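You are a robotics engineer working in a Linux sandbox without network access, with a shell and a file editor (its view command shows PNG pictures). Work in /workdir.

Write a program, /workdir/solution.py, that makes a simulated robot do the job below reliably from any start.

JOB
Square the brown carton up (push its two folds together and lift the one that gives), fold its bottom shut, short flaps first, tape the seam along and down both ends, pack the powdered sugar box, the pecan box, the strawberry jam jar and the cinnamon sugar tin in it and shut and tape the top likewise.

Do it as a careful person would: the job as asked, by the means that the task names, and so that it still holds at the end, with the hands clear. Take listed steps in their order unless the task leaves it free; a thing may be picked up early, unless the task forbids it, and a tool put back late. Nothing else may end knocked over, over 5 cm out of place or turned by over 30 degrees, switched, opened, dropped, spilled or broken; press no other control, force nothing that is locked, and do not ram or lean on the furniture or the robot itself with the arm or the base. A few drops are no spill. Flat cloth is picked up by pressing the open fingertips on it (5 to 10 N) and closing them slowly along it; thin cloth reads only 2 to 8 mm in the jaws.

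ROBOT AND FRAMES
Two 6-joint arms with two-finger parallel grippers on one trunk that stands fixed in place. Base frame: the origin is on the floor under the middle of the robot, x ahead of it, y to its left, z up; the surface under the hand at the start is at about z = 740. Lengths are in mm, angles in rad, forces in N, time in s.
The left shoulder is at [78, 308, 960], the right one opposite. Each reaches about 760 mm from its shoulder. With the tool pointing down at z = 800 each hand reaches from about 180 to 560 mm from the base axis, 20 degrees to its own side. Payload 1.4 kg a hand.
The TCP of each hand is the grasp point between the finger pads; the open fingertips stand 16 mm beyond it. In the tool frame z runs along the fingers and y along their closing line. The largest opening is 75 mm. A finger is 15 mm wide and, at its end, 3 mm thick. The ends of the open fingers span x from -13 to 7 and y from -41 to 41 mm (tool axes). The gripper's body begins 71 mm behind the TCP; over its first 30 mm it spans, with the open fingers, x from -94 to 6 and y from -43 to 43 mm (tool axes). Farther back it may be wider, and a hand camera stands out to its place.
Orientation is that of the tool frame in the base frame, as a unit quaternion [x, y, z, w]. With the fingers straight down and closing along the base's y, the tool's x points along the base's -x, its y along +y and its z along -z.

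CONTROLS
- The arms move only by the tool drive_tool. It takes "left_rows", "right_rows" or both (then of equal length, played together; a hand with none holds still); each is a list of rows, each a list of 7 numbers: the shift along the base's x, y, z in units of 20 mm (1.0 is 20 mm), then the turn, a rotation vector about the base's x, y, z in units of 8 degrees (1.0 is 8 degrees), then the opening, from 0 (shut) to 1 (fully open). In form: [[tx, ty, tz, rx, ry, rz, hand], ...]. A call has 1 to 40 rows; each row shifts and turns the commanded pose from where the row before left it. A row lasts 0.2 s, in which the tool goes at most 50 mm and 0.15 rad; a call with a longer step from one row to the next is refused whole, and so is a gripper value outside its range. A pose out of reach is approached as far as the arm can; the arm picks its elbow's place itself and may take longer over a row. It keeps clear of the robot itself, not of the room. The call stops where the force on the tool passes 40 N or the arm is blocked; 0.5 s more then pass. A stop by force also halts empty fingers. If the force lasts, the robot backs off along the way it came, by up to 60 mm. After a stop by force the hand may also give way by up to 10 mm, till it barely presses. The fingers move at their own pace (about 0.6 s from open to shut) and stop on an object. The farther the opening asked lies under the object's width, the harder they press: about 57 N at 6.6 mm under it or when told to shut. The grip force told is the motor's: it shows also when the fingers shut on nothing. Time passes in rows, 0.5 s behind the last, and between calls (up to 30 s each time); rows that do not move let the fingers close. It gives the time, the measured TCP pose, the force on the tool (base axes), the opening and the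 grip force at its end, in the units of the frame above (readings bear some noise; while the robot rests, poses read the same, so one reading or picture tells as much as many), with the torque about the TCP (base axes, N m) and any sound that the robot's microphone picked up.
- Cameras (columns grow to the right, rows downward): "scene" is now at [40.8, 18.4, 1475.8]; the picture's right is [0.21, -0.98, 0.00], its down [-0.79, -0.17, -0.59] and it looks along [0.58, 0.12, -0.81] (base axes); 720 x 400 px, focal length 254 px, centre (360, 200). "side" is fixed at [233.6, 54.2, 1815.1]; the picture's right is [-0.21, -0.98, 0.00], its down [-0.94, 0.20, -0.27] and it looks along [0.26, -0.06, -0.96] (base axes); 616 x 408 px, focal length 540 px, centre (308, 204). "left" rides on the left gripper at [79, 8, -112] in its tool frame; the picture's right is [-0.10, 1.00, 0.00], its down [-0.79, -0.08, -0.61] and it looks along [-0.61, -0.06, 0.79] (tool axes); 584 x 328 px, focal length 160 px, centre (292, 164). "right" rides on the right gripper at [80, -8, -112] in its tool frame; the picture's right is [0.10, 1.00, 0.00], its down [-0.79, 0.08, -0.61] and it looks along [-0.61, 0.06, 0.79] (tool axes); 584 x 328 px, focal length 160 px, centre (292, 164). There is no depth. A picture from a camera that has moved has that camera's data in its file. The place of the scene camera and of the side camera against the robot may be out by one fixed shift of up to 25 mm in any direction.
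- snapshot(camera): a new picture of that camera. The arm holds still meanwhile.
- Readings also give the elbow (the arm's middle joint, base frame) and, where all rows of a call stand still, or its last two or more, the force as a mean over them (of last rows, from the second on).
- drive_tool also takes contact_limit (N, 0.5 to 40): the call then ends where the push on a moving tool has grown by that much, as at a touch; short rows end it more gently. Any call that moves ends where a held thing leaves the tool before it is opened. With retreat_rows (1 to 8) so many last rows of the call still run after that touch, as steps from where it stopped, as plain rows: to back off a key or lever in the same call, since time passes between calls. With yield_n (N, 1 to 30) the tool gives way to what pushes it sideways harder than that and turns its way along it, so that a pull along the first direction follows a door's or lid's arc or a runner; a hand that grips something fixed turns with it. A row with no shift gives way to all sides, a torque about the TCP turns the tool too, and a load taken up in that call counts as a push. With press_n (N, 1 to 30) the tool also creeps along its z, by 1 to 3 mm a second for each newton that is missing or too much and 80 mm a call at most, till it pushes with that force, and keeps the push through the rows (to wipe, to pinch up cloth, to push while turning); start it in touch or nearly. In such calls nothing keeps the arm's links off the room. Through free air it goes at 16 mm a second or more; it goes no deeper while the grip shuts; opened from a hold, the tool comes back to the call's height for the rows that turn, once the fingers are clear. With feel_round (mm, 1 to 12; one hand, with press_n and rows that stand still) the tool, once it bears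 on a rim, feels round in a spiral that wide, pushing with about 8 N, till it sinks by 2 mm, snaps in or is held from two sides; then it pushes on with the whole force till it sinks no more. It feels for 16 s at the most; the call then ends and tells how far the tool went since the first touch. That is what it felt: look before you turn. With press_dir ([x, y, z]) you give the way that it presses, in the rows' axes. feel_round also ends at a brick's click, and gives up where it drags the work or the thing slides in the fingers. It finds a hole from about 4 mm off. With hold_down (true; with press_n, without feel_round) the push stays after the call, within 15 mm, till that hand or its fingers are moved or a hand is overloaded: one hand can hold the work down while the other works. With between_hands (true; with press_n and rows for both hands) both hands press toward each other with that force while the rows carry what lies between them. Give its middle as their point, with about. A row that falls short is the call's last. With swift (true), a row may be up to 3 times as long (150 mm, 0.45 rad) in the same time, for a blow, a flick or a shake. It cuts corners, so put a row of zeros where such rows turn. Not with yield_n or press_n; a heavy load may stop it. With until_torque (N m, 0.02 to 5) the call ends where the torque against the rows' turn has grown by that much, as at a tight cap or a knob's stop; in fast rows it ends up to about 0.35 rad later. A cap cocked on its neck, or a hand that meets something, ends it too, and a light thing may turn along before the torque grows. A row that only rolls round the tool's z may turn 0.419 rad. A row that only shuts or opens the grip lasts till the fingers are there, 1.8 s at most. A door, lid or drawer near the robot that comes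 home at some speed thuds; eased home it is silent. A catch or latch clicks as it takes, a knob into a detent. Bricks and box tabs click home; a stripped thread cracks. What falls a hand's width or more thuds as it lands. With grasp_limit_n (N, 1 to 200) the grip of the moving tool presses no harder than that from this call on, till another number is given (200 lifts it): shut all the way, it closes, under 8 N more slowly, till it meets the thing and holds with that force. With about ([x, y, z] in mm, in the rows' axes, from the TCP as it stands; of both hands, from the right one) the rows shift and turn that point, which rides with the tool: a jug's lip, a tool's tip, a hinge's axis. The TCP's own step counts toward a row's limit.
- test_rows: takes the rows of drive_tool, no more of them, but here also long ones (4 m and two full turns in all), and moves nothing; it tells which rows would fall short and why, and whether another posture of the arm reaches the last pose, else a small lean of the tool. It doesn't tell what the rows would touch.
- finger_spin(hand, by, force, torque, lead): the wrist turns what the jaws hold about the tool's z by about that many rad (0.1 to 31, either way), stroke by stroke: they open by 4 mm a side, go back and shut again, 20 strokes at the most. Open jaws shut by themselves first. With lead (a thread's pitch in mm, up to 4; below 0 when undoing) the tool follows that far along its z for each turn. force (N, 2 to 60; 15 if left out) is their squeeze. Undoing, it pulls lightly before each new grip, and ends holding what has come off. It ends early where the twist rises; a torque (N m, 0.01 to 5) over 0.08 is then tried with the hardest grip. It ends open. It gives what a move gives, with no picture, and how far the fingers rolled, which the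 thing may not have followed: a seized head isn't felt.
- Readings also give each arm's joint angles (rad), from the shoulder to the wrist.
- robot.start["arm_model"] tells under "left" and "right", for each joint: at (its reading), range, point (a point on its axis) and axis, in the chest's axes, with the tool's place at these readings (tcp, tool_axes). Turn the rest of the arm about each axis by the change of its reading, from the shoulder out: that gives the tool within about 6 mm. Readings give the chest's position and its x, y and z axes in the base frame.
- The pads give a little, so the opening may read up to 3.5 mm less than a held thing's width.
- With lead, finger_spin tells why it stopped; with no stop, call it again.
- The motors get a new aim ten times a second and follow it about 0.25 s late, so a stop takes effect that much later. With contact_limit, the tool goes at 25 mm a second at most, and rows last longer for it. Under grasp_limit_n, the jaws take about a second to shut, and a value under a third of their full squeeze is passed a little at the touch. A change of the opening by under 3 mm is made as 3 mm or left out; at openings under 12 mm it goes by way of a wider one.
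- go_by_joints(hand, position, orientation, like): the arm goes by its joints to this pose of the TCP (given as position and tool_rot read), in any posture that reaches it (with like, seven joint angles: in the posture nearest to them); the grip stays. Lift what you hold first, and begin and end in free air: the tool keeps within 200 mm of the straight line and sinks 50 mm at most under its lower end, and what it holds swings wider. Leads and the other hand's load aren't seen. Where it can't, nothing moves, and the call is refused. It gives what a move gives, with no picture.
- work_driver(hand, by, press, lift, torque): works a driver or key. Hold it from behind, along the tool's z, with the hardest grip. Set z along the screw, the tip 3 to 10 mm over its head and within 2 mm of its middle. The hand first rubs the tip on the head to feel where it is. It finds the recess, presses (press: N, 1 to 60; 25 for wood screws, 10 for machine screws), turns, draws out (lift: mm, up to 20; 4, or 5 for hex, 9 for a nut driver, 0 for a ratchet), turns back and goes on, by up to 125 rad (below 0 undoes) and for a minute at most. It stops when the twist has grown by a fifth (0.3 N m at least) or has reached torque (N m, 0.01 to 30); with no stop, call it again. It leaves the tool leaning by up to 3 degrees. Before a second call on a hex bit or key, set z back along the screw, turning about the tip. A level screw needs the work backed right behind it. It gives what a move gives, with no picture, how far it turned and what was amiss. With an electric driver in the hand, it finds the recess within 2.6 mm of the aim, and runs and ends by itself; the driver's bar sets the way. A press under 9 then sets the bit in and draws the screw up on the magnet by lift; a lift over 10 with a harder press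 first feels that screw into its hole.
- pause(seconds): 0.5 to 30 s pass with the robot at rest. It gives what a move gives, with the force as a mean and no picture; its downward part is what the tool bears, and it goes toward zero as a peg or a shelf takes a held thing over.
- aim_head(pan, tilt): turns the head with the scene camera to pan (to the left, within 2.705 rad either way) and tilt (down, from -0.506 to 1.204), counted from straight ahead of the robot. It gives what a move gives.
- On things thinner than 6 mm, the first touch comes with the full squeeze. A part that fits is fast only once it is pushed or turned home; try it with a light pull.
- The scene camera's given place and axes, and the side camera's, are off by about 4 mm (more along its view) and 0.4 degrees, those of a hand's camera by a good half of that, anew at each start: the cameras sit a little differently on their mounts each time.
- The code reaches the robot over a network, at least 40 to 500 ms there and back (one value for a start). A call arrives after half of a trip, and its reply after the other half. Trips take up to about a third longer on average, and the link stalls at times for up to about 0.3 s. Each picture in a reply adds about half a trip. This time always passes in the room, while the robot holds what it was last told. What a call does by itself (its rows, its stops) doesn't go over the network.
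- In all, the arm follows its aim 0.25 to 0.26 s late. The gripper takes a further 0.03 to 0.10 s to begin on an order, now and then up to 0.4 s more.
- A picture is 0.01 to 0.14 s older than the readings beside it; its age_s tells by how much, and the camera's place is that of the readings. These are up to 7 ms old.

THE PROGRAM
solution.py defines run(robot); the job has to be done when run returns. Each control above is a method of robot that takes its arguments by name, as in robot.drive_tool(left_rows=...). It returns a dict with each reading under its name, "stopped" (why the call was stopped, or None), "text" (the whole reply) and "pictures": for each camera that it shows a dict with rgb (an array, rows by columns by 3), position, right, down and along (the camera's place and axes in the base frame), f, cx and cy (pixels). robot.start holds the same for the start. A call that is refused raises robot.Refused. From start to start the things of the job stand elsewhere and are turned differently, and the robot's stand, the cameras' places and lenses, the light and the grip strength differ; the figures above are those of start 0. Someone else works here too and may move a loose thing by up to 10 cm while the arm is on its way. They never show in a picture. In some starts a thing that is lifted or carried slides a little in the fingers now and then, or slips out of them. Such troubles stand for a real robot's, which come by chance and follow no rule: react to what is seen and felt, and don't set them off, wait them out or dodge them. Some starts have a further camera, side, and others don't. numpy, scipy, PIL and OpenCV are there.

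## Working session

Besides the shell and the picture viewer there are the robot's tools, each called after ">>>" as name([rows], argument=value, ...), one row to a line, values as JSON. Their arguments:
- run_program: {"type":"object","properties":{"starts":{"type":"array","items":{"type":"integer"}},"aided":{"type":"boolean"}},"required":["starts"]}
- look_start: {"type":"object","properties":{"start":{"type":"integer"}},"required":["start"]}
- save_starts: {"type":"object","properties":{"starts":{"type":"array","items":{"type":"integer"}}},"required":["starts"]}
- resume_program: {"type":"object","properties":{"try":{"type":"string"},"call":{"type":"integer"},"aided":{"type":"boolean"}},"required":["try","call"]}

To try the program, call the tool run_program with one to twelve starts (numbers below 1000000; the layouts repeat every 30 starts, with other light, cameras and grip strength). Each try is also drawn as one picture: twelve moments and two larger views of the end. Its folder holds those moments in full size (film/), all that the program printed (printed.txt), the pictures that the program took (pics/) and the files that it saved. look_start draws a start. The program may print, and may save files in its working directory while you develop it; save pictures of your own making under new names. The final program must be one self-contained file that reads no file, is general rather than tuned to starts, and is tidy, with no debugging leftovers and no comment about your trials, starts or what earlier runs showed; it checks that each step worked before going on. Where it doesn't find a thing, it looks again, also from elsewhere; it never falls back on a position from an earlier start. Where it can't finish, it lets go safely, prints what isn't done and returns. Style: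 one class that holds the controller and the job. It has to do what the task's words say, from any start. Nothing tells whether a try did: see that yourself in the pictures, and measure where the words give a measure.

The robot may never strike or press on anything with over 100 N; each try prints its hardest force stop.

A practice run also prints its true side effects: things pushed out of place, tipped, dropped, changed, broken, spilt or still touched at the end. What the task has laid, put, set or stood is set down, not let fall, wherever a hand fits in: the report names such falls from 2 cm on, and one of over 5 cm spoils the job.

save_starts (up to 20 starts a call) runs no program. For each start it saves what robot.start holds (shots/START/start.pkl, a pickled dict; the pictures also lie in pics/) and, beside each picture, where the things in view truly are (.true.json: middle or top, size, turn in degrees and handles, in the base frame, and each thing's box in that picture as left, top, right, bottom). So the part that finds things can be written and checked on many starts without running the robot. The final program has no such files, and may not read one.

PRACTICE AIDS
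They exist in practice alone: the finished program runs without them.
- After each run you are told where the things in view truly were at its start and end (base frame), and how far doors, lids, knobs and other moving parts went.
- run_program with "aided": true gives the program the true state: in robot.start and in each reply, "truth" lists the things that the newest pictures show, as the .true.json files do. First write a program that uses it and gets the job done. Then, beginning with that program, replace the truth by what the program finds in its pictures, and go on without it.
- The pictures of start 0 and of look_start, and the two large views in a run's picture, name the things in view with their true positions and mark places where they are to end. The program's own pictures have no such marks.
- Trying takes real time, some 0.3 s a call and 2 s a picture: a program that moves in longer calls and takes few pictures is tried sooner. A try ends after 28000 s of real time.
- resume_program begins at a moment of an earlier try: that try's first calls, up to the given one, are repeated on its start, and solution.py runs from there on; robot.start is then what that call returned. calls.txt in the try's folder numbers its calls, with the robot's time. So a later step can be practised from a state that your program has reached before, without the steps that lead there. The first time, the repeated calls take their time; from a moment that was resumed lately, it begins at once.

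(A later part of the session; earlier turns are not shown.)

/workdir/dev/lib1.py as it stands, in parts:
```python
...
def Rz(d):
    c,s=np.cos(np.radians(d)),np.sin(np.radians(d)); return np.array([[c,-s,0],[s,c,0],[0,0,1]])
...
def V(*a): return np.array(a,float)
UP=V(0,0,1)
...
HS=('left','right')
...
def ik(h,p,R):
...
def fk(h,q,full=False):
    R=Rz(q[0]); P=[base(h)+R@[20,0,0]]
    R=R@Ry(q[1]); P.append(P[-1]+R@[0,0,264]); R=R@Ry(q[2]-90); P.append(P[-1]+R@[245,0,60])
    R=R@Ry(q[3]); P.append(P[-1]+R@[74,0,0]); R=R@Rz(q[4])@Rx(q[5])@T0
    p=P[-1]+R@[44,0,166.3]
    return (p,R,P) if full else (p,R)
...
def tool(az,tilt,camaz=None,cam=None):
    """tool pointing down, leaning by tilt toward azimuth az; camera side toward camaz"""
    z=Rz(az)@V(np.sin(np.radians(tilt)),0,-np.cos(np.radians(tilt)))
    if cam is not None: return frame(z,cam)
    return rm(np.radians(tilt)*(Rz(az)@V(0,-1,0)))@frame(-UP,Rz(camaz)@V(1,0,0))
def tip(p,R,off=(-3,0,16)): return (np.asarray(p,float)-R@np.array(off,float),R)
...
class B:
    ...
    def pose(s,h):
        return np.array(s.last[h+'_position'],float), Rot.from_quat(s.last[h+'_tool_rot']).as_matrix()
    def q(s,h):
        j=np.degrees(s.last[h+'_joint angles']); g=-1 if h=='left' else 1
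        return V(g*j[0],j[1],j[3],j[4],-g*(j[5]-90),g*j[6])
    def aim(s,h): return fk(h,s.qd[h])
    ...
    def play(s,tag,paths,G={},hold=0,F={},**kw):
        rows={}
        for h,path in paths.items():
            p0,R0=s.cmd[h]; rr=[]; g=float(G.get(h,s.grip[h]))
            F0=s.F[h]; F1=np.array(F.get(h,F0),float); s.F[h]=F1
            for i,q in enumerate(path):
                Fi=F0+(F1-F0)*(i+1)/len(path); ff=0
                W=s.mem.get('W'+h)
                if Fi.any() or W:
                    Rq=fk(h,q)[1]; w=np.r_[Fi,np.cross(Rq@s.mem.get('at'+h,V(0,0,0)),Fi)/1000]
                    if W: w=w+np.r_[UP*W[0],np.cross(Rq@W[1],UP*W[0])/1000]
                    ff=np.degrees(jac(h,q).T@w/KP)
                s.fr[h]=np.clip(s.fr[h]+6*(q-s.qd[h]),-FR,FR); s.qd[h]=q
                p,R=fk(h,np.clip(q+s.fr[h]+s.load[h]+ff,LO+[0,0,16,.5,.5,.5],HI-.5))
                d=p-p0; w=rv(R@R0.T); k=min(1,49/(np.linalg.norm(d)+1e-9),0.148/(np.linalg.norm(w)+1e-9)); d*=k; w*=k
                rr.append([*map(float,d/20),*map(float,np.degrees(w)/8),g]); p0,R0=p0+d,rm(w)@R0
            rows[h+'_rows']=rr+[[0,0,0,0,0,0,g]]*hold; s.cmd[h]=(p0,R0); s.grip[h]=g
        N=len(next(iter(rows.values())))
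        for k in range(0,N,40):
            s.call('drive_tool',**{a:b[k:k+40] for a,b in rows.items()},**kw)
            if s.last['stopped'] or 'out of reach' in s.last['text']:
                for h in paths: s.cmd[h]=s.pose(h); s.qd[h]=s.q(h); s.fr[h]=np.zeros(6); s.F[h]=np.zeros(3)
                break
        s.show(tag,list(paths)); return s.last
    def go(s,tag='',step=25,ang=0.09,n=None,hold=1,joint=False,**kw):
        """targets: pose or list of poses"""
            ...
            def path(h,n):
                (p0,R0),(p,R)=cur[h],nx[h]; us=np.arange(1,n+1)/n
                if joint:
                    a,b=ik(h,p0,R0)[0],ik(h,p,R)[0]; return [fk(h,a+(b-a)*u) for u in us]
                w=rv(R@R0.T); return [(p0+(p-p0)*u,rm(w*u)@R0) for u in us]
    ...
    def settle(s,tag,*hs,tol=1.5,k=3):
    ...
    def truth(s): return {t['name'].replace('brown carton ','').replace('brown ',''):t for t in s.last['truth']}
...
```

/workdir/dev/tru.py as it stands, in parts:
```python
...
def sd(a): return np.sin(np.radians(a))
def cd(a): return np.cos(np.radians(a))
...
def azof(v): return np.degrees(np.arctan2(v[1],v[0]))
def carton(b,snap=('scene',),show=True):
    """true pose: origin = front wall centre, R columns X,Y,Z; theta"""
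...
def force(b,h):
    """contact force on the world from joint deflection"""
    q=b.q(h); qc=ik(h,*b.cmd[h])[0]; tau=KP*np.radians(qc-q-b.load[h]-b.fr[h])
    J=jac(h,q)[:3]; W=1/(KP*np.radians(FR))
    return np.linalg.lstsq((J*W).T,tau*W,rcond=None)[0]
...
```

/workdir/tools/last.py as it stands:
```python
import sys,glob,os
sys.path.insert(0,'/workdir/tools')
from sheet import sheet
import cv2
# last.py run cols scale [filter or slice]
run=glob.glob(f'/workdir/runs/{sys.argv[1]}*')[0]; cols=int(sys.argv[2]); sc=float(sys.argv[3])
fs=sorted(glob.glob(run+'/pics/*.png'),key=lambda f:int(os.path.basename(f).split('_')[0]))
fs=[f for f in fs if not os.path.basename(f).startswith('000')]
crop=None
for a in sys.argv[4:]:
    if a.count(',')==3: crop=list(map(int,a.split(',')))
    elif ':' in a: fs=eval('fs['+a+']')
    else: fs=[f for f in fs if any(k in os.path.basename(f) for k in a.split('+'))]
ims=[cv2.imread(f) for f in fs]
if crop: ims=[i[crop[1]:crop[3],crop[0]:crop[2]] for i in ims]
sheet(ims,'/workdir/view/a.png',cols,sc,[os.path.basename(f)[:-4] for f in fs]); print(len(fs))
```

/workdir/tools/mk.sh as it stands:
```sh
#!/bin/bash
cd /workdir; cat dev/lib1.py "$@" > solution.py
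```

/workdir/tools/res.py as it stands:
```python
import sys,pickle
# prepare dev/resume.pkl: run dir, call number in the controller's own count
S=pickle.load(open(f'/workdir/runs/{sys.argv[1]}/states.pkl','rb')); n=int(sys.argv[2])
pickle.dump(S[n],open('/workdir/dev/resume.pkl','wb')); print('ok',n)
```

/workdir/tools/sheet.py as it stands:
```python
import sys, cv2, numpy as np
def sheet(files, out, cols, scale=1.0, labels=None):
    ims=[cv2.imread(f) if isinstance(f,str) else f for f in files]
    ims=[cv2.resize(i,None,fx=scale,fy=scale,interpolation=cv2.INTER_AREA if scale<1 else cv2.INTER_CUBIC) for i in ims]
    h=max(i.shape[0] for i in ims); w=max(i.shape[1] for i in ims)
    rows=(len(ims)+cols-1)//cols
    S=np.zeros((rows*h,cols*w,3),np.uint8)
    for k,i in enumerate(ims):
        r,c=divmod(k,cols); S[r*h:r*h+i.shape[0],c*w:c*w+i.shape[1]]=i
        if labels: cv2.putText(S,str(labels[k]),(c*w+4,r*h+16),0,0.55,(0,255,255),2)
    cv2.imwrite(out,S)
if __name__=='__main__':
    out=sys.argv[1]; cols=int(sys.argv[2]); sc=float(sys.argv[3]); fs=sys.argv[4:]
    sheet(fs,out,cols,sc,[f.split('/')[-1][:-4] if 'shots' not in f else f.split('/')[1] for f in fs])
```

>>> resume_program(try="runs/043_start0", call=156, aided=true)

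```text
start 0: the program ran to its end; ended at 348 s after 51 calls; force stops 0; side effects: brunch carton left bottom is still touched; picture: runs/045_start0/film.png
truly, at the start (base frame, mm): brown carton middle [454.0, -240.0, 742.0], turned -102.0 degrees; powdered sugar box middle [575.0, 171.0, 762.0], turned -152.0 degrees; brown carton inside top [405.0, -230.0, 813.0], turned -102.0 degrees; pecan box middle [491.0, 125.0, 760.0], turned -152.0 degrees; strawberry jam jar middle [622.0, 85.0, 766.0], turned -152.0 degrees; cinnamon sugar tin middle [538.0, 39.0, 764.0], turned -152.0 degrees; brown carton front bottom flap middle [364.0, -221.0, 742.0], turned to 0.0 degrees (shut 90.0, open 0.0); brown carton left bottom flap middle [374.0, -193.0, 748.0], turned to 0.0 degrees (shut 90.0, open 0.0); brown carton back bottom flap middle [335.0, -358.0, 751.0], turned to 0.0 degrees (shut 90.0, open 0.0); brown carton left wall middle [460.0, -211.0, 748.0], turned to 2.0 degrees (shut 90.0, open 0.0); brown carton back wall middle [424.0, -377.0, 751.0], turned to 178.0 degrees (shut 90.0, open 0.0); brown carton left top flap middle [545.0, -229.0, 748.0], turned to 0.0 degrees (shut 90.0, open 0.0); brown carton front top flap middle [543.0, -260.0, 742.0], turned to 0.0 degrees (shut 90.0, open 0.0); yellow napkin middle [486.0, 499.0, 764.0], its own corners [[453.0, 529.0, 741.0], [474.0, 381.0, 745.0], [515.0, 525.0, 799.0], [494.0, 623.0, 729.0]], 22% lying open; brown carton back top flap middle [514.0, -396.0, 751.0], turned to 0.0 degrees (shut 90.0, open 0.0); red tape gun middle [509.0, -581.0, 769.0], turned 13.0 degrees
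truly, at the end (base frame, mm): brown carton middle [406.0, -317.0, 866.0], turned -65.0 degrees; powdered sugar box middle [575.0, 171.0, 762.0], turned -152.0 degrees; brown carton inside top [471.0, -286.0, 916.0], turned -65.0 degrees; pecan box middle [491.0, 125.0, 760.0], turned -152.0 degrees; strawberry jam jar middle [622.0, 85.0, 766.0], turned -152.0 degrees; cinnamon sugar tin middle [538.0, 39.0, 764.0], turned -152.0 degrees; brown carton left wall middle [429.0, -197.0, 866.0], turned to 87.2 degrees (shut 90.0, open 0.0); brown carton front bottom flap middle [405.0, -317.0, 958.0], turned to -1.1 degrees (shut 90.0, open 0.0); brown carton left bottom flap middle [429.0, -198.0, 954.0], turned to 1.4 degrees (shut 90.0, open 0.0); brown carton left top flap middle [429.0, -197.0, 779.0], turned to -0.0 degrees (shut 90.0, open 0.0); brown carton right bottom flap middle [502.0, -348.0, 921.0], turned to 86.1 degrees (shut 90.0, open 0.0); brown carton back bottom flap middle [538.0, -262.0, 958.0], turned to 0.6 degrees (shut 90.0, open 0.0); brown carton back wall middle [538.0, -261.0, 866.0], turned to 92.8 degrees (shut 90.0, open 0.0); brown carton right wall middle [516.0, -381.0, 866.0], turned to 87.2 degrees (shut 90.0, open 0.0); brown carton back top flap middle [538.0, -262.0, 775.0], turned to 0.8 degrees (shut 90.0, open 0.0); brown carton front top flap middle [406.0, -317.0, 775.0], turned to 1.0 degrees (shut 90.0, open 0.0)
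truly, parts that move: brown carton front bottom flap turns from 90 (shut) to 0 (open) degrees: 0 at the start, -2.6 to 2 on the way, -1.1 at the end; brown carton left bottom flap turns from 90 (shut) to 0 (open) degrees: 0 at the start, 0 to 3 on the way, 1.4 at the end; brown carton back bottom flap turns from 90 (shut) to 0 (open) degrees: 0 at the start, 0 to 0.7 on the way, 0.6 at the end; brown carton left wall turns from 90 (shut) to 0 (open) degrees: 2 at the start, 2 to 96.7 on the way, 87.2 at the end; brown carton back wall turns from 90 (shut) to 0 (open) degrees: 178 at the start, 83.3 to 178 on the way, 92.8 at the end; brown carton left top flap turns from 90 (shut) to 0 (open) degrees: 0 at the start, 0 to 0 on the way, -0 at the end; brown carton front top flap turns from 90 (shut) to 0 (open) degrees: 0 at the start, 0 to 1 on the way, 1 at the end; brown carton back top flap turns from 90 (shut) to 0 (open) degrees: 0 at the start, 0 to 0.8 on the way, 0.8 at the end
 14.8 -0.5] F [ 0.6 -0.8  1.6]
   ~#177 th 87 c [ 466.7 -273.5  866.3] Xaz -67 up [  -0. -100.   -0.] rB=87 res0 
   !! unreachable a right [ 406.8 -304.   979. ] [-13.4  33.2  68.   91.7  15.4  49.4] -3.6940532058621756
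       l e [-12.   -2.4 -13.4] F [ 1.4  0.2 -2.7] r e [ 5.5 14.3 -0.7] F [ 1.3 -1.3  1.3]
   ~#179 th 87 c [ 467.9 -276.2  866.3] Xaz -66 up [  -0. -100.    0.] lB=3 rB=87 res1 
   !! unreachable a right [ 406.8 -304.   979. ] [-13.4  33.1  68.   91.7  15.4  49.4] -3.685026777260873
       l e [-16.2  -2.4 -17.8] F [-0.1  0.1 -1.4] r e [ 7.7 12.8 -1.5] F [ 1.8 -1.5  1.7]
   ~#181 th 87 c [ 471.8 -286.1  866.3] Xaz -66 up [  -0. -100.    0.] lB=2 rB=87 res1 
   !! unreachable a right [ 406.7 -304.   979. ] [-13.4  33.1  68.1  91.7  15.4  49.4] -3.6760094016145928
   !! unreachable a right [ 406.7 -304.   979. ] [-13.4  33.1  68.1  91.7  15.4  49.4] -3.6760094016145928
       l e [ 2.8 -1.7 -6.9] F [-1.3  0.1  1.8]
   ~#183 th 87 c [ 472.8 -287.5  866.3] Xaz -67 up [   0. -100.   -0.] rB=87 res1 
   !! unreachable open right [ 406.7 -304.   979. ] [-13.4  33.1  68.1  91.7  15.4  49.4] -3.667001068144927
   !! unreachable up right [ 406.6 -303.9 1024. ] [-13.4  35.   54.7 103.1  15.4  49.4] -15.131429654541094
   ~#190 th 87 c [ 468.8 -290.5  866.3] Xaz -66 up [  -0. -100.    0.] rB=87 res0 
[-0.4  0.9 -0. ] [ 0.4 -0.9  0. ] [22, 21, 21, 21, 22, 24, 28]
       r e [1.  0.6 0.6] F [-0.2  0.1 -0.1]
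   ~#195 th 87 c [ 468.8 -290.5  866.3] Xaz -66 up [  -0. -100.    0.] rB=87 res0 
       l e [ 1.2 -0.9  6.6] F [ 1.6  0.4 -1.5] r e [1.2 2.7 0.5] F [ 0.4 -0.3 -1.4]
   ~#197 th 87 c [ 468.8 -290.5  866.3] Xaz -66 up [  -0. -100.    0.] rB=87 res0 
       l e [ 1.1 -1.3  6.9] F [ 1.7  0.4 -1.5] r e [-1.   2.8 -5.1] F [ 0.2 -0.5 -0.8]
   ~#199 th 87 c [ 468.8 -290.5  866.3] Xaz -66 up [  -0. -100.    0.] rB=96 res0 
       l e [ 1.2 -1.4  6.8] F [ 1.7  0.4 -1.4] r e [-7.5  2.4 -5. ] F [ 0.2 -0.5 -1.1]
   ~#201 th 87 c [ 468.8 -290.5  866.3] Xaz -66 up [  -0. -100.    0.] rB=102 res0 
       l e [ 1.4 -1.5  6.8] F [ 1.5  0.6 -1.3] r e [-11.3  -0.3  -4.4] F [-0.1  0.1 -0.7]
   ~#203 th 87 c [ 468.9 -291.   866.3] Xaz -66 up [  -0. -100.    0.] rB=87 res1 
       l e [0.8 0.  5.6] F [ 1.5  0.4 -1.1] r e [-5.8 -0.3 -4.6] F [-1.8  0.5  1.1]
   ~#205 th 87 c [ 470.4 -289.1  867.9] Xaz -65 up [   1. -100.   -0.] lB=3 rB=87 res1 
       r e [-0.3  1.3 -3.2] F [ 0.  -0.   1.8]
   ~#207 th 87 c [ 472.2 -289.   866.3] Xaz -65 up [  -0. -100.   -0.] rB=86 res1
```

```bash
cd /workdir && head -24 runs/045*/printed.txt; python3 tools/last.py 045 4 1.6 0:8 220,50,450,280
```

```text
   ~#157 th 87 c [ 446.3 -218.9  866.3] Xaz -65 up [   0. -100.    0.] fB=-2 rB=97 res1 
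   !! unreachable o right [ 407.1 -304.1 1021. ] [-13.4  34.9  55.5 102.4  15.4  49.4] -14.391549242058474
   !! unreachable dn right [ 407.1 -304.1  979. ] [-13.4  33.2  67.9  91.7  15.4  49.4] -3.7393215222379865
   !! unreachable g right [ 407.1 -304.1  979. ] [-13.4  33.2  67.9  91.7  15.4  49.4] -3.730249666285019
   ~#167 th 87 c [ 445.8 -222.   866.3] Xaz -66 up [   0. -100.    0.] rB=87 res0 
[61, 52, 45, 39, 35, 35, 37]
       l e [-1.   0.3  1.6] F [ 0.3 -0.1 -0.7]
   ~#171 th 87 c [ 447.5 -224.5  866.3] Xaz -67 up [  -0. -100.   -0.] rB=87 res1 
   !! unreachable a right [ 407. -304.  979.] [-13.4  33.2  67.9  91.7  15.4  49.4] -3.721186917565447
       l e [ 6.4 -0.3  6. ] F [ 1.3 -0.  -0.9] r e [ 4.4 15.7  0.2] F [-0.5 -0.2  1.2]
   ~#173 th 87 c [ 457.8 -250.   866.3] Xaz -67 up [   0. -100.   -0.] rB=87 res0 
   !! unreachable a right [ 407. -304.  979.] [-13.4  33.2  68.   91.7  15.4  49.4] -3.7121332651717864
       l e [ 1.5 -2.5 -4.7] F [ 0.9  0.  -1.1] r e [ 4.2 15.6  0.2] F [-0.1 -0.4  1.6]
   ~#175 th 87 c [ 463.9 -266.   866.3] Xaz -67 up [   0. -100.   -0.] rB=87 res1 
   !! unreachable a right [ 406.9 -304.   979. ] [-13.4  33.2  68.   91.7  15.4  49.4] -3.703088698222544
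       l e [ -6.4  -2.8 -14.5] F [ 1.2  0.1 -1.4] r e [ 4.2 14.8 -0.5] F [ 0.6 -0.8  1.6]
   ~#177 th 87 c [ 466.7 -273.5  866.3] Xaz -67 up [  -0. -100.   -0.] rB=87 res0 
   !! unreachable a right [ 406.8 -304.   979. ] [-13.4  33.2  68.   91.7  15.4  49.4] -3.6940532058621756
       l e [-12.   -2.4 -13.4] F [ 1.4  0.2 -2.7] r e [ 5.5 14.3 -0.7] F [ 1.3 -1.3  1.3]
   ~#179 th 87 c [ 467.9 -276.2  866.3] Xaz -66 up [  -0. -100.    0.] lB=3 rB=87 res1 
   !! unreachable a right [ 406.8 -304.   979. ] [-13.4  33.1  68.   91.7  15.4  49.4] -3.685026777260873
       l e [-16.2  -2.4 -17.8] F [-0.1  0.1 -1.4] r e [ 7.7 12.8 -1.5] F [ 1.8 -1.5  1.7]
   ~#181 th 87 c [ 471.8 -286.1  866.3] Xaz -66 up [  -0. -100.    0.] lB=2 rB=87 res1 
   !! unreachable a right [ 406.7 -304.   979. ] [-13.4  33.1  68.1  91.7  15.4  49.4] -3.6760094016145928
8
```

View /workdir/view/a.png

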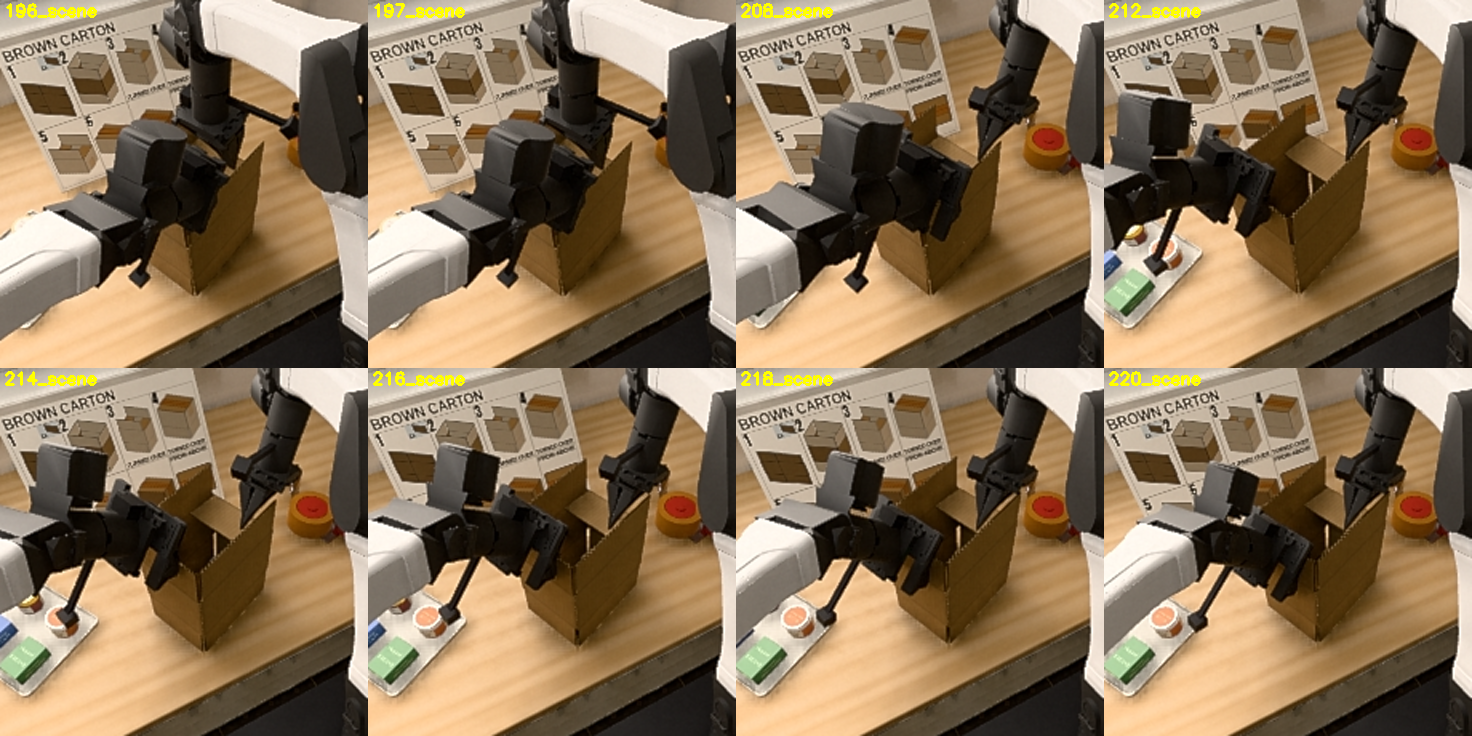

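```bash
cd /workdir && cat > dev/geo.py <<'EOF'
"""rough solid model of hand and arm for clearance checks"""
import numpy as np
from lib1 import *
def boxes(w,h='right'):
    Bx=[]
    for s in (1,-1):
        for z0,z1 in zip(np.linspace(16,-71,9)[:-1],np.linspace(16,-71,9)[1:]):
            d=16-z1; t=min(3+0.2*d,43-37.5+(75-w)/2*0.5); y=sorted((s*w/2,s*(w/2+t)))
            Bx.append(((-13-0.93*max(0,d-5),y[0],z1),(7,y[1],z0),'tip' if d<25 else 'finger'))
    r=43+22*(1-w/75); cy=-8 if h=='right' else 8
    Bx+=[((-94,-r,-101),(6,r,-71),'rail'),((-80,-36,-215),(-8,36,-101),'motor'),((-8,cy-6,-150),(70,cy+6,-118),'camarm'),((64,cy-17,-132),(98,cy+17,-100),'cam')]
    return Bx
_c={}
def points(w,h):
    k=(round(w/5),h)
    if k not in _c:
        P=[];N=[]
        for lo,hi,n in boxes(k[0]*5,h):
            g=np.stack(np.meshgrid(*[np.linspace(a,b,max(2,int(np.ceil((b-a)/6))+1)) for a,b in zip(lo,hi)],indexing='ij'),-1).reshape(-1,3)
            g=g[((g==np.array(lo))|(g==np.array(hi))).any(1)]; P.append(g); N+=[n]*len(g)
        _c[k]=(np.vstack(P),np.array(N))
    return _c[k]
def bdist(Q,lo,hi):
    d=np.maximum(np.array(lo)-Q,Q-np.array(hi)); return np.linalg.norm(np.maximum(d,0),axis=1)+np.minimum(d.max(1),0)
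def world(h,p,R,w):
    P,N=points(w,h); return p+P@R.T,N
def links(h,p,R):
    P=fk(h,ik(h,p,R)[0],True)[2]
    return np.vstack([np.linspace(a,b,12) for a,b in zip(P[1:],P[2:])])
def handhand(L,Rr):
    Q,N=world('left',*L); p,R,w=Rr; q=(Q-p)@R; best=(1e9,'')
    for lo,hi,n in boxes(w):
        d=bdist(q,lo,hi); i=d.argmin()
        if d[i]<best[0]: best=(d[i],N[i]+'/'+n)
    a,b=links('left',*L[:2]),links('right',*Rr[:2]); Q2=world('right',*Rr)[0][::7]
    for A,Bq,r,n in ((a,b,80,'arm/arm'),(a,Q2,40,'arm/hand'),(b,Q[::7],40,'hand/arm')):
        d=np.linalg.norm(A[:,None]-Bq[None],axis=2).min()-r
        if d<best[0]: best=(d,n)
    return best
def handboxes(h,p,R,w,c,C,panels,skip=('tip',)):
    Q,N=world(h,p,R,w); m=~np.isin(N,skip); Q,N=(Q[m]-c)@C,N[m]; best=(1e9,'')
    for n,(lo,hi) in panels.items():
        d=bdist(Q,lo,hi); i=d.argmin()
        if d[i]<best[0]: best=(d[i],N[i]+'/'+n)
    return best
def panels(zh=918,longs=True):
    top=zh+75 if longs else zh+6
    return {'front':((-102,-74,740),(102,-70,top)),'back':((-102,70,740),(102,74,top)),'lw':((-104,-70,740),(-100,70,zh+2)),'rw':((100,-70,740),(104,70,zh+2)),'table':((-900,-900,0),(900,900,740))}
EOF
cat > tools/dry.py <<'EOF'
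"""dry.py exp.py run call cx cy az [zh] [nolong]: kinematic dry run of an experiment"""
import sys,pickle,os
sys.path.insert(0,'/workdir/dev'); os.chdir('/tmp')
import geo
from lib1 import *
src=open('/workdir/dev/lib1.py').read()+open('/workdir/dev/tru.py').read()+''.join(open('/workdir/dev/'+f).read() for f in sys.argv[1].split('+'))
S=pickle.load(open(f'/workdir/runs/{sys.argv[2]}/states.pkl','rb'))[int(sys.argv[3])]
cx,cy,az=map(float,sys.argv[4:7]); zh=float(sys.argv[7]) if len(sys.argv)>7 else 918; PAN=geo.panels(zh,len(sys.argv)<=8)
N={}; exec(src,N); B=N['B']; c=V(cx,cy,0); C=Rz(az)
def init(s,robot):
    s.__dict__.update(S); s.F=s.mem['F']; s.states={}; s.quiet=True; s.last={'stopped':None,'text':'','t':0,'left_grip_width':3,'right_grip_width':3,'truth':[]}
def play(s,tag,paths,G={},hold=0,F={},**kw):
    for h,g in G.items(): s.grip[h]=g
    n=len(next(iter(paths.values()))); hh=(1e9,''); cl={h:(1e9,'') for h in paths}; mg={h:99 for h in paths}
    for i in sorted(set([*range(0,n,2),n-1])):
        for h in paths: s.qd[h]=paths[h][i]
        X={h:(*s.aim(h),max(0,s.grip[h])*75) for h in HS}; hh=min(hh,geo.handhand(X['left'],X['right']))
        for h in paths: cl[h]=min(cl[h],geo.handboxes(h,*X[h],c,C,PAN)); mg[h]=min(mg[h],ik(h,*X[h][:2])[1])
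    print(f'{tag:6s}',*[f'{h[0]}: ik {mg[h]:.0f} box {cl[h][0]:.0f} {cl[h][1] if cl[h][0]<15 else ""};' for h in paths],f'hh {hh[0]:.0f} {hh[1]}' if hh[0]<40 else '')
    return s.last
B.__init__=init; B.play=play; B.settle=lambda s,*a,**k:None; B.snap=lambda s,*a:None; B.pose=lambda s,h:s.aim(h); B.q=lambda s,h:s.qd[h]; B.call=lambda s,*a,**k:s.last
N['carton']=lambda b,*a,**k:(c,np.c_[C[:,0],-UP,C[:,1]],90,c+UP*867); N['force']=lambda b,h:np.zeros(3); N['DRY']=True
N['run'](None)
EOF
cat > dev/fl.py <<'EOF'
DRY=False
class Box:
    def __init__(s,b,zh=918): s.b=b; s.zh=zh; s.loc()
    def loc(s):
        O,C,s.th,c=carton(s.b); s.az=azof(C[:,0]); s.c=V(*c[:2],0); s.C=Rz(s.az)
    def P(s,*x): return s.c+s.C@V(*x)
    def D(s,*x): return s.C@V(*x)
    def rep(s,*hs):
        b=s.b
        if not DRY: print('      ',*[f"{h[0]} e {s.C.T@(b.pose(h)[0]-b.aim(h)[0])} F {s.C.T@force(b,h)}" for h in hs]); carton(b)
    def arc(s,side,a,y,r=58,out=0):
        return s.P(side*(102-r*sd(a)+(4+out)*cd(a)),y,s.zh+r*cd(a)+(4+out)*sd(a))
    def ff(s,side,a,T,r=58): return -(s.D(side,0,0)*cd(a)+UP*sd(a))*T/r
    def straddle(s,side,a,w=75,**k):
        R=tool(0,np.interp(a,[30,120],[14,3]),camaz=s.az-90); off=V(-3,side*(w/2+1.5),16)
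        s.b.mem['atright']=off
        return tip(s.arc(side,a,-35,**k),R,off)
EOF
cat > dev/e18.py <<'EOF'
def run(robot):
    b=B(robot); b.quiet=True; K=Box(b); P,D=K.P,K.D
    def over(side,first):
        p,R=K.straddle(side,first); b.go('o',right=(p+UP*15,R),gr=1); b.settle('s','right')
        for a,w in ((70,75),(95,75),(120,62),(140,44),(160,26)):
            if a>first: b.go('a',right=K.straddle(side,a,w),gr=w/75,fr=-UP*np.clip(4*(a-first),0,200)/58*sd(a),step=4); K.rep('right')
    def release(side):
        b.go('rel',right=K.straddle(side,130,60),gr=60/75,fr=(0,0,0),step=6); b.go('rel',right=[K.straddle(side,95),K.straddle(side,55)],gr=1,step=8); K.rep('right')
    over(1,75)
    b.go('open',gl=0.6,n=3); p,R=b.aim('left'); b.go('out',left=(p+UP*45-D(30,0,0),R),gl=0.8); K.loc()
    OL=V(3,0,16); b.mem['atleft']=OL
    def faceL(a,**k): return tip(K.arc(-1,a,0,**k),tool(K.az,np.interp(a,[0,60,120],[52,48,43]),camaz=K.az+180),OL)
    p,R=faceL(0,out=50); b.go('pre',left=[(p+UP*50,R),faceL(0,out=25)],gl=1); b.settle('s','left'); b.go('a',left=faceL(0),step=6); K.rep('left')
    F0=b.F['right'].copy()
    for a in (20,45,70,95,120):
        T=min(200,100+3*a); b.go('a',left=faceL(a),fl=K.ff(-1,a,T),fr=F0+K.ff(1,a,T)*V(1,1,0),step=4); K.rep('left','right')
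    b.go('a',left=[faceL(80),faceL(40)],fl=(0,0,0),fr=F0,step=8); K.rep('left')
    b.go('back',left=tip(P(-230,0,990),faceL(0)[1],OL))
    release(1); K.loc()
    p,R=K.straddle(-1,45); b.go('up',right=[(b.aim('right')[0]+UP*25,None),(p+UP*25,R)])
    over(-1,45); release(-1)
EOF
python3 tools/dry.py fl.py+e18.py 043_start0 156 446 -219 -65
```

```text
o      r: ik 16 box 19 ; 
a      r: ik 17 box 18 ; 
a      r: ik 21 box 8 finger/rw; 
a      r: ik 23 box 1 finger/rw; 
a      r: ik 26 box -2 finger/rw; 
open   l: ik 61 box 9 finger/front; 
out    l: ik 62 box 17 ; 
pre    l: ik 61 box 43 ; 
a      l: ik 63 box 31 ; 
a      l: ik 55 box 27 ; r: ik 27 box 0 finger/rw; 
a      l: ik 46 box 27 ; r: ik 27 box 0 finger/rw; 
a      l: ik 40 box 27 ; r: ik 27 box 0 finger/rw; 
a      l: ik 38 box 27 ; r: ik 27 box 0 finger/rw; 
a      l: ik 38 box 14 finger/lw; r: ik 27 box 0 finger/rw; 
a      l: ik 39 box 19 ; r: ik 27 box 0 finger/rw; 
back   l: ik 54 box 27 ; 
rel    r: ik 23 box 10 camarm/front; 
rel    r: ik 19 box 17 ; 
up     r: ik 13 box 22 ; 
o      r: ik 18 box 21 ; 
a      r: ik 19 box 17 ; 
a      r: ik 23 box 17 ; 
a      r: ik 25 box 9 finger/lw; 
a      r: ik 27 box 2 finger/lw; 
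a      r: ik 30 box -1 finger/lw; 
rel    r: ik 28 box 9 camarm/front; 
rel    r: ik 22 box 17 ; 
```

```bash
cd /workdir && tools/mk.sh dev/tru.py dev/fl.py dev/e18.py; python3 tools/res.py 043_start0 156
```

```text
ok 156
```

>>> resume_program(try="runs/043_start0", call=156, aided=true)

```text
start 0: the program ran to its end; ended at 341 s after 56 calls; force stops 0; side effects: brunch carton left is still touched; brunch carton left bottom is still touched; picture: runs/046_start0/film.png
truly, at the start (base frame, mm): brown carton middle [454.0, -240.0, 742.0], turned -102.0 degrees; powdered sugar box middle [575.0, 171.0, 762.0], turned -152.0 degrees; brown carton inside top [405.0, -230.0, 813.0], turned -102.0 degrees; pecan box middle [491.0, 125.0, 760.0], turned -152.0 degrees; strawberry jam jar middle [622.0, 85.0, 766.0], turned -152.0 degrees; cinnamon sugar tin middle [538.0, 39.0, 764.0], turned -152.0 degrees; brown carton front bottom flap middle [364.0, -221.0, 742.0], turned to 0.0 degrees (shut 90.0, open 0.0); brown carton left bottom flap middle [374.0, -193.0, 748.0], turned to 0.0 degrees (shut 90.0, open 0.0); brown carton back bottom flap middle [335.0, -358.0, 751.0], turned to 0.0 degrees (shut 90.0, open 0.0); brown carton left wall middle [460.0, -211.0, 748.0], turned to 2.0 degrees (shut 90.0, open 0.0); brown carton back wall middle [424.0, -377.0, 751.0], turned to 178.0 degrees (shut 90.0, open 0.0); brown carton left top flap middle [545.0, -229.0, 748.0], turned to 0.0 degrees (shut 90.0, open 0.0); brown carton front top flap middle [543.0, -260.0, 742.0], turned to 0.0 degrees (shut 90.0, open 0.0); yellow napkin middle [486.0, 499.0, 764.0], its own corners [[453.0, 529.0, 741.0], [474.0, 381.0, 745.0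], [515.0, 525.0, 799.0], [494.0, 623.0, 729.0]], 22% lying open; brown carton back top flap middle [514.0, -396.0, 751.0], turned to 0.0 degrees (shut 90.0, open 0.0); red tape gun middle [509.0, -581.0, 769.0], turned 13.0 degrees
truly, at the end (base frame, mm): brown carton middle [367.0, -214.0, 883.0], turned -64.0 degrees; powdered sugar box middle [575.0, 171.0, 762.0], turned -152.0 degrees; brown carton inside top [418.0, -188.0, 948.0], turned -64.0 degrees; pecan box middle [491.0, 125.0, 760.0], turned -152.0 degrees; strawberry jam jar middle [622.0, 85.0, 766.0], turned -152.0 degrees; cinnamon sugar tin middle [538.0, 39.0, 764.0], turned -152.0 degrees; brown carton left bottom flap middle [364.0, -99.0, 983.0], turned to -5.5 degrees (shut 90.0, open 0.0); brown carton front bottom flap middle [345.0, -223.0, 971.0], turned to -1.3 degrees (shut 90.0, open 0.0); brown carton left wall middle [385.0, -93.0, 899.0], turned to 88.4 degrees (shut 90.0, open 0.0); brown carton right bottom flap middle [449.0, -248.0, 950.0], turned to 93.2 degrees (shut 90.0, open 0.0); brown carton back bottom flap middle [472.0, -164.0, 1006.0], turned to 0.6 degrees (shut 90.0, open 0.0); brown carton back wall middle [493.0, -155.0, 918.0], turned to 91.6 degrees (shut 90.0, open 0.0); brown carton left top flap middle [404.0, -85.0, 814.0], turned to -0.0 degrees (shut 90.0, open 0.0); brown carton right wall middle [475.0, -276.0, 902.0], turned to 88.4 degrees (shut 90.0, open 0.0); brown carton front top flap middle [388.0, -205.0, 794.0], turned to 0.6 degrees (shut 90.0, open 0.0); brown carton back top flap middle [513.0, -147.0, 829.0], turned to 0.2 degrees (shut 90.0, open 0.0)
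truly, parts that move: brown carton front bottom flap turns from 90 (shut) to 0 (open) degrees: 0 at the start, -2.3 to 0 on the way, -1.3 at the end; brown carton left bottom flap turns from 90 (shut) to 0 (open) degrees: 0 at the start, -5.5 to 9.1 on the way, -5.5 at the end; brown carton back bottom flap turns from 90 (shut) to 0 (open) degrees: 0 at the start, 0 to 0.6 on the way, 0.6 at the end; brown carton left wall turns from 90 (shut) to 0 (open) degrees: 2 at the start, 2 to 91.8 on the way, 88.4 at the end; brown carton back wall turns from 90 (shut) to 0 (open) degrees: 178 at the start, 88.2 to 178 on the way, 91.6 at the end; brown carton left top flap turns from 90 (shut) to 0 (open) degrees: 0 at the start, 0 to 0 on the way, -0 at the end; brown carton front top flap turns from 90 (shut) to 0 (open) degrees: 0 at the start, 0 to 1.8 on the way, 0.6 at the end; brown carton back top flap turns from 90 (shut) to 0 (open) degrees: 0 at the start, 0 to 0.4 on the way, 0.2 at the end
2 rB=153 res0 
   ~#172 th 91 c [ 443.8 -214.2  866.7] Xaz -64 up [  -0. -100.    0.] rB=153 res0 
       l e [-0.3 -0.   0.3] F [ 0.2  0.  -0.4]
   ~#177 th 90 c [ 443.3 -216.1  867.3] Xaz -63 up [  -1. -100.    0.] rB=154 res1 
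       l e [-1.   2.1 -0.8] F [ 2.9 -0.3 -1. ] r e [-2.1 -0.6  7.2] F [-2.1 -0.  -4.2]
   ~#179 th 84 c [ 439.2 -224.4  869.1] Xaz -59 up [  -3. -100.    0.] lB=9 rB=155 res1 
       l e [-24.   -0.4 -25.9] F [ 6.  -0.1 -1.3] r e [ 2.5 -1.8  6.9] F [-2.9  0.4 -3.1]
   ~#181 th 84 c [ 440.1 -229.6  870.5] Xaz -59 up [  -4. -100.    1.] lB=5 rB=155 res1 
       l e [-29.5   2.1 -21.9] F [ 7.  -0.2 -3.9] r e [13.6 -0.1  6.6] F [-3.6  0.4 -2.2]
   ~#183 th 84 c [ 446.8 -239.9  866.7] Xaz -60 up [  -0. -100.    0.] lB=5 rB=155 res1 
       l e [-29.2   2.9   0.6] F [ 9.   0.3 -9.2] r e [19.8  0.4  6.1] F [-3.3  0.5 -1.1]
   ~#185 th 83 c [ 450.  -245.   866.3] Xaz -60 up [  -0. -100.   -0.] lB=6 rB=156 res1 
       l e [-21.    2.5  22.8] F [  9.9   0.9 -12.8] r e [23.5 -0.4  6.1] F [-2.5  0.7 -0.6]
   ~#187 th 83 c [ 450.3 -248.   866.3] Xaz -60 up [   0. -100.   -0.] lB=5 rB=156 fT=2 res1 
       l e [ -6.8   2.1 -14.1] F [ 1.  -0.3  1.8]
   ~#189 th 83 c [ 449.2 -244.5  866.3] Xaz -59 up [   0. -100.   -0.] lB=4 rB=157 res1 
#190 back l t314 p [382.1 -88.  982.6] e [ 0.4  0.3 -0.2] dq [0. 0. 0. 0. 0. 0.] F [ 0.5 -0.8  0.1] w 75.1 stopped in row 3 (right hand): the held thing left the tool; the commanded pose is now the measured one
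       r e [11.5  3.3  9.9] F [-1.3  0.5 -2.9]
   ~#193 th 87 c [ 448.5 -239.2  866.3] Xaz -59 up [   0. -100.   -0.] rB=118 res1 
   ~#194 th 87 c [ 448.5 -239.2  866.3] Xaz -59 up [   0. -100.   -0.] rB=118 res1 
       r e [-15.9  -1.4   1. ] F [ 3.3 -0.  -2.8]
   ~#201 th 87 c [ 424.5 -207.   877.4] Xaz -63 up [ 12. -99.  -1.] lB=-2 rB=105 res1 
       r e [-15.7  -1.1   0.9] F [ 2.8 -0.3 -4.5]
   ~#203 th 87 c [ 420.2 -206.5  877.6] Xaz -65 up [ 13. -99.  -1.] lB=-2 rB=95 res0 
       r e [-15.7  -1.8  -0.3] F [ 3.  -0.7 -3.1]
   ~#205 th 87 c [ 420.5 -206.6  877.6] Xaz -65 up [ 13. -99.  -0.] lB=-2 rB=95 res1 
       r e [-17.8  -2.4  -0.8] F [ 3.7 -0.4 -1.9]
   ~#207 th 87 c [ 429.9 -197.7  866.3] Xaz -57 up [  -0. -100.    0.] rB=95 res1 
       r e [-15.3  -3.6   3.7] F [ 3.2  0.1 -3.6]
   ~#209 th 87 c [ 429.9 -197.7  866.3] Xaz -57 up [  -0. -100.    0.] rB=95 res1 
       r e [-1.6 -4.9 -5.2] F [0.3 1.  2.9]
   ~#212 th 88 c [ 429.7 -184.6  900.4] Xaz -64 up [  2. -97.  24.] lB=-6 rB=93 res1
```

```bash
cd /workdir
python3 - <<'EOF'
import re
s=open('/workdir/dev/lib1.py').read()
s=s.replace("""            if s.last['stopped'] or 'out of reach' in s.last['text']:
                for h in paths: s.cmd[h]=s.pose(h); s.qd[h]=s.q(h); s.fr[h]=np.zeros(6); s.F[h]=np.zeros(3)
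                break
""","""            if s.last['stopped'] and 'left the tool' in s.last['stopped']:
                print('   ..',tag,s.last['stopped'][:40],[s.pose(h)[0]-s.aim(h)[0] for h in HS])
                import re; i=k+int(re.search(r'row (\\d+)',s.last['stopped']).group(1))-1
                for h in HS: s.cmd[h]=s.pose(h)
                n=len(next(iter(paths.values())))-min(i,N-hold-1)
                return s.play(tag,{h:[paths[h][-n]]*2+paths[h][-n:] if h in paths else [s.qd[h]]*(n+2) for h in HS},{},hold,{},**kw)
            if s.last['stopped'] or 'out of reach' in s.last['text']:
                for h in paths: s.cmd[h]=s.pose(h); s.qd[h]=s.q(h); s.fr[h]=np.zeros(6); s.F[h]=np.zeros(3)
                break
""")
open('/workdir/dev/lib1.py','w').write(s)
EOF
cat >> dev/fl.py <<'EOF'
    def sweep(s,h,side,pose,a0,a1,f=3.5,hold=None,r=56,da=12,H=102,ax=0):
        """closed-loop fold; pose(a, shift) -> tcp pose"""
        b=s.b; a=a0; shift=0; n=s.D(side,0,0) if ax==0 else s.D(0,side,0); log=[]
        if hold: p0=b.pose(hold)[0]; F0=b.F[hold].copy()
        for i in range(24):
            aim=min(a1,a+da); p,R=pose(aim); F=-(n*cd(aim-5)+UP*sd(aim-5))*f
            kw={h:(p+n*shift,R),'f'+h[0]:F}
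            if hold: kw['f'+hold[0]]=F0-F*V(1,1,0)
            b.go('sw',n=3,hold=0,**kw)
            if hold: shift=(b.pose(hold)[0]-p0)@n
            p,R=b.pose(h); t=p+R@b.mem['at'+h]-s.c-n*(H+shift)-UP*s.zh; rr=np.hypot(t@n,t[2])
            a=(np.degrees(np.arctan2(-t@n,t[2])+np.arcsin(4/max(rr,20)))+90)%360-90; lag=np.radians(aim-a)*r
            if DRY: a=aim; lag=0
            log.append(f'{a:.0f}/{rr:.0f}/{f:.1f}/{shift:.0f}')
            if a>a1-5: break
            f=np.clip(f+0.15*lag,0,9)
            if i%3==2 and not DRY: print('     ',*log); log=[]; carton(b)
        print('     ',*log); carton(b)
EOF
cat > dev/e18.py <<'EOF'
def run(robot):
    b=B(robot); b.quiet=True; K=Box(b); P,D=K.P,K.D
    def over(side,seq):
        for a,w in seq: b.go('a',right=K.straddle(side,a,w),gr=w/75,fr=-UP*3.5*sd(a),step=4)
        K.rep('right')
    def release(side):
        b.go('rel',right=K.straddle(side,130,60),gr=60/75,fr=(0,0,0),step=6); b.go('rel',right=[K.straddle(side,95),K.straddle(side,55)],gr=1,step=8); K.rep('right')
    p,R=b.aim('right'); b.go('out',right=(p+D(60,0,25),R),gr=1)
    b.go('o',right=K.straddle(1,0,out=20)); b.settle('s','right'); b.go('a',right=K.straddle(1,0),step=6)
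    K.sweep('right',1,lambda a:K.straddle(1,a),0,95,f=2.5); over(1,[(120,54)])
    b.go('open',gl=0.6,n=3); p,R=b.aim('left'); b.go('out',left=(p+UP*45-D(30,0,0),R),gl=0.8); K.loc()
    OL=V(3,0,16); b.mem['atleft']=OL
    def faceL(a,**k): return tip(K.arc(-1,a,-15,r=54,**k),tool(K.az,np.interp(a,[0,40,120],[80,50,43]),camaz=K.az+180),OL)
    p,R=faceL(0,out=50); b.go('pre',left=[(p+UP*50,R),faceL(0,out=25)],gl=1); b.settle('s','left'); b.go('a',left=faceL(0),step=6); K.rep('left')
    F0=b.F['right'].copy()
    K.sweep('left',-1,faceL,0,120,f=2.5,hold='right')
    b.go('a',left=[faceL(80),faceL(40)],fl=(0,0,0),fr=F0,step=8); K.rep('left')
    b.go('back',left=tip(P(-230,0,990),faceL(30)[1],OL))
    over(1,[(140,44),(160,26)]); release(1); K.loc()
    if not DRY and b.truth()['left bottom flap']['now']<35: return
    p,R=K.straddle(-1,45); b.go('up',right=[(b.aim('right')[0]+UP*25,None),(p+UP*25,R)]); b.settle('s','right')
    over(-1,[(55,75),(75,75),(95,75)]); over(-1,[(120,58),(140,44),(160,26)]); release(-1)
EOF
python3 tools/dry.py fl.py+e18.py 041_start0 113 446 -222 -65 | uniq; tools/mk.sh dev/tru.py dev/fl.py dev/e18.py; python3 tools/res.py 041_start0 113
```

```text
   !! unreachable out right [ 529.3 -397.4 1008.4] [-10.3  56.   13.8  97.5 -15.6  50. ] -16.10483692103179
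out    r: ik -9 box 47 ; 
o      r: ik -2 box 27 ; 
a      r: ik 14 box 20 ; 
sw     r: ik 16 box 20 ; 
sw     r: ik 17 box 20 ; 
sw     r: ik 18 box 19 ; 
sw     r: ik 19 box 18 ; 
sw     r: ik 19 box 17 ; 
sw     r: ik 20 box 17 ; 
sw     r: ik 21 box 17 ; 
      12/58/2.5/0 24/58/2.5/0 36/58/2.5/0 48/58/2.5/0 60/58/2.5/0 72/58/2.5/0 84/58/2.5/0 95/58/2.5/0
a      r: ik 21 box 1 finger/rw; 
open   l: ik 61 box 10 finger/front; 
out    l: ik 62 box 19 ; 
pre    l: ik 40 box 42 ; 
a      l: ik 41 box 25 ; 
sw     l: ik 49 box 14 finger/front; r: ik 22 box 1 finger/rw; 
sw     l: ik 61 box 12 finger/front; r: ik 22 box 1 finger/rw; 
sw     l: ik 58 box 12 finger/front; r: ik 22 box 1 finger/rw; 
sw     l: ik 49 box 12 finger/front; r: ik 22 box 1 finger/rw; 
sw     l: ik 46 box 12 finger/front; r: ik 22 box 1 finger/rw; 
sw     l: ik 43 box 12 finger/front; r: ik 22 box 1 finger/rw; 
sw     l: ik 41 box 12 finger/front; r: ik 22 box 1 finger/rw; 
sw     l: ik 42 box 12 finger/front; r: ik 22 box 1 finger/rw; 
      12/54/2.5/0 24/54/2.5/0 36/54/2.5/0 48/54/2.5/0 60/54/2.5/0 72/54/2.5/0 84/54/2.5/0 96/54/2.5/0 108/54/2.5/0 120/54/2.5/0
a      l: ik 42 box 12 finger/front; r: ik 22 box 1 finger/rw; 
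back   l: ik 48 box 14 finger/front; 
a      r: ik 23 box -1 finger/rw; 
a      r: ik 26 box -2 finger/rw; 
rel    r: ik 23 box 9 camarm/front; 
rel    r: ik 19 box 17 ; 
up     r: ik 13 box 22 ; 
a      r: ik 17 box 18 ; 
a      r: ik 22 box 17 ; 
a      r: ik 24 box 17 ; 
a      r: ik 25 box 7 finger/lw; 
a      r: ik 27 box 0 finger/lw; 
a      r: ik 30 box -1 finger/lw; 
rel    r: ik 28 box 9 camarm/front; 
rel    r: ik 22 box 17 ; 
ok 113
```

```bash
cd /workdir && sed -i "s/    p,R=b.aim('right'); b.go('out',right=(p+D(60,0,25),R),gr=1)/    p,R=b.aim('right'); b.go('out',right=(p+D(25,-25,0),R),gr=1)/" dev/e18.py && python3 tools/dry.py fl.py+e18.py 041_start0 113 446 -222 -65 | head -3; tools/mk.sh dev/tru.py dev/fl.py dev/e18.py
```

```text
out    r: ik 12 box 37 ; 
o      r: ik 14 box 27 ; 
a      r: ik 14 box 20 ; 
```

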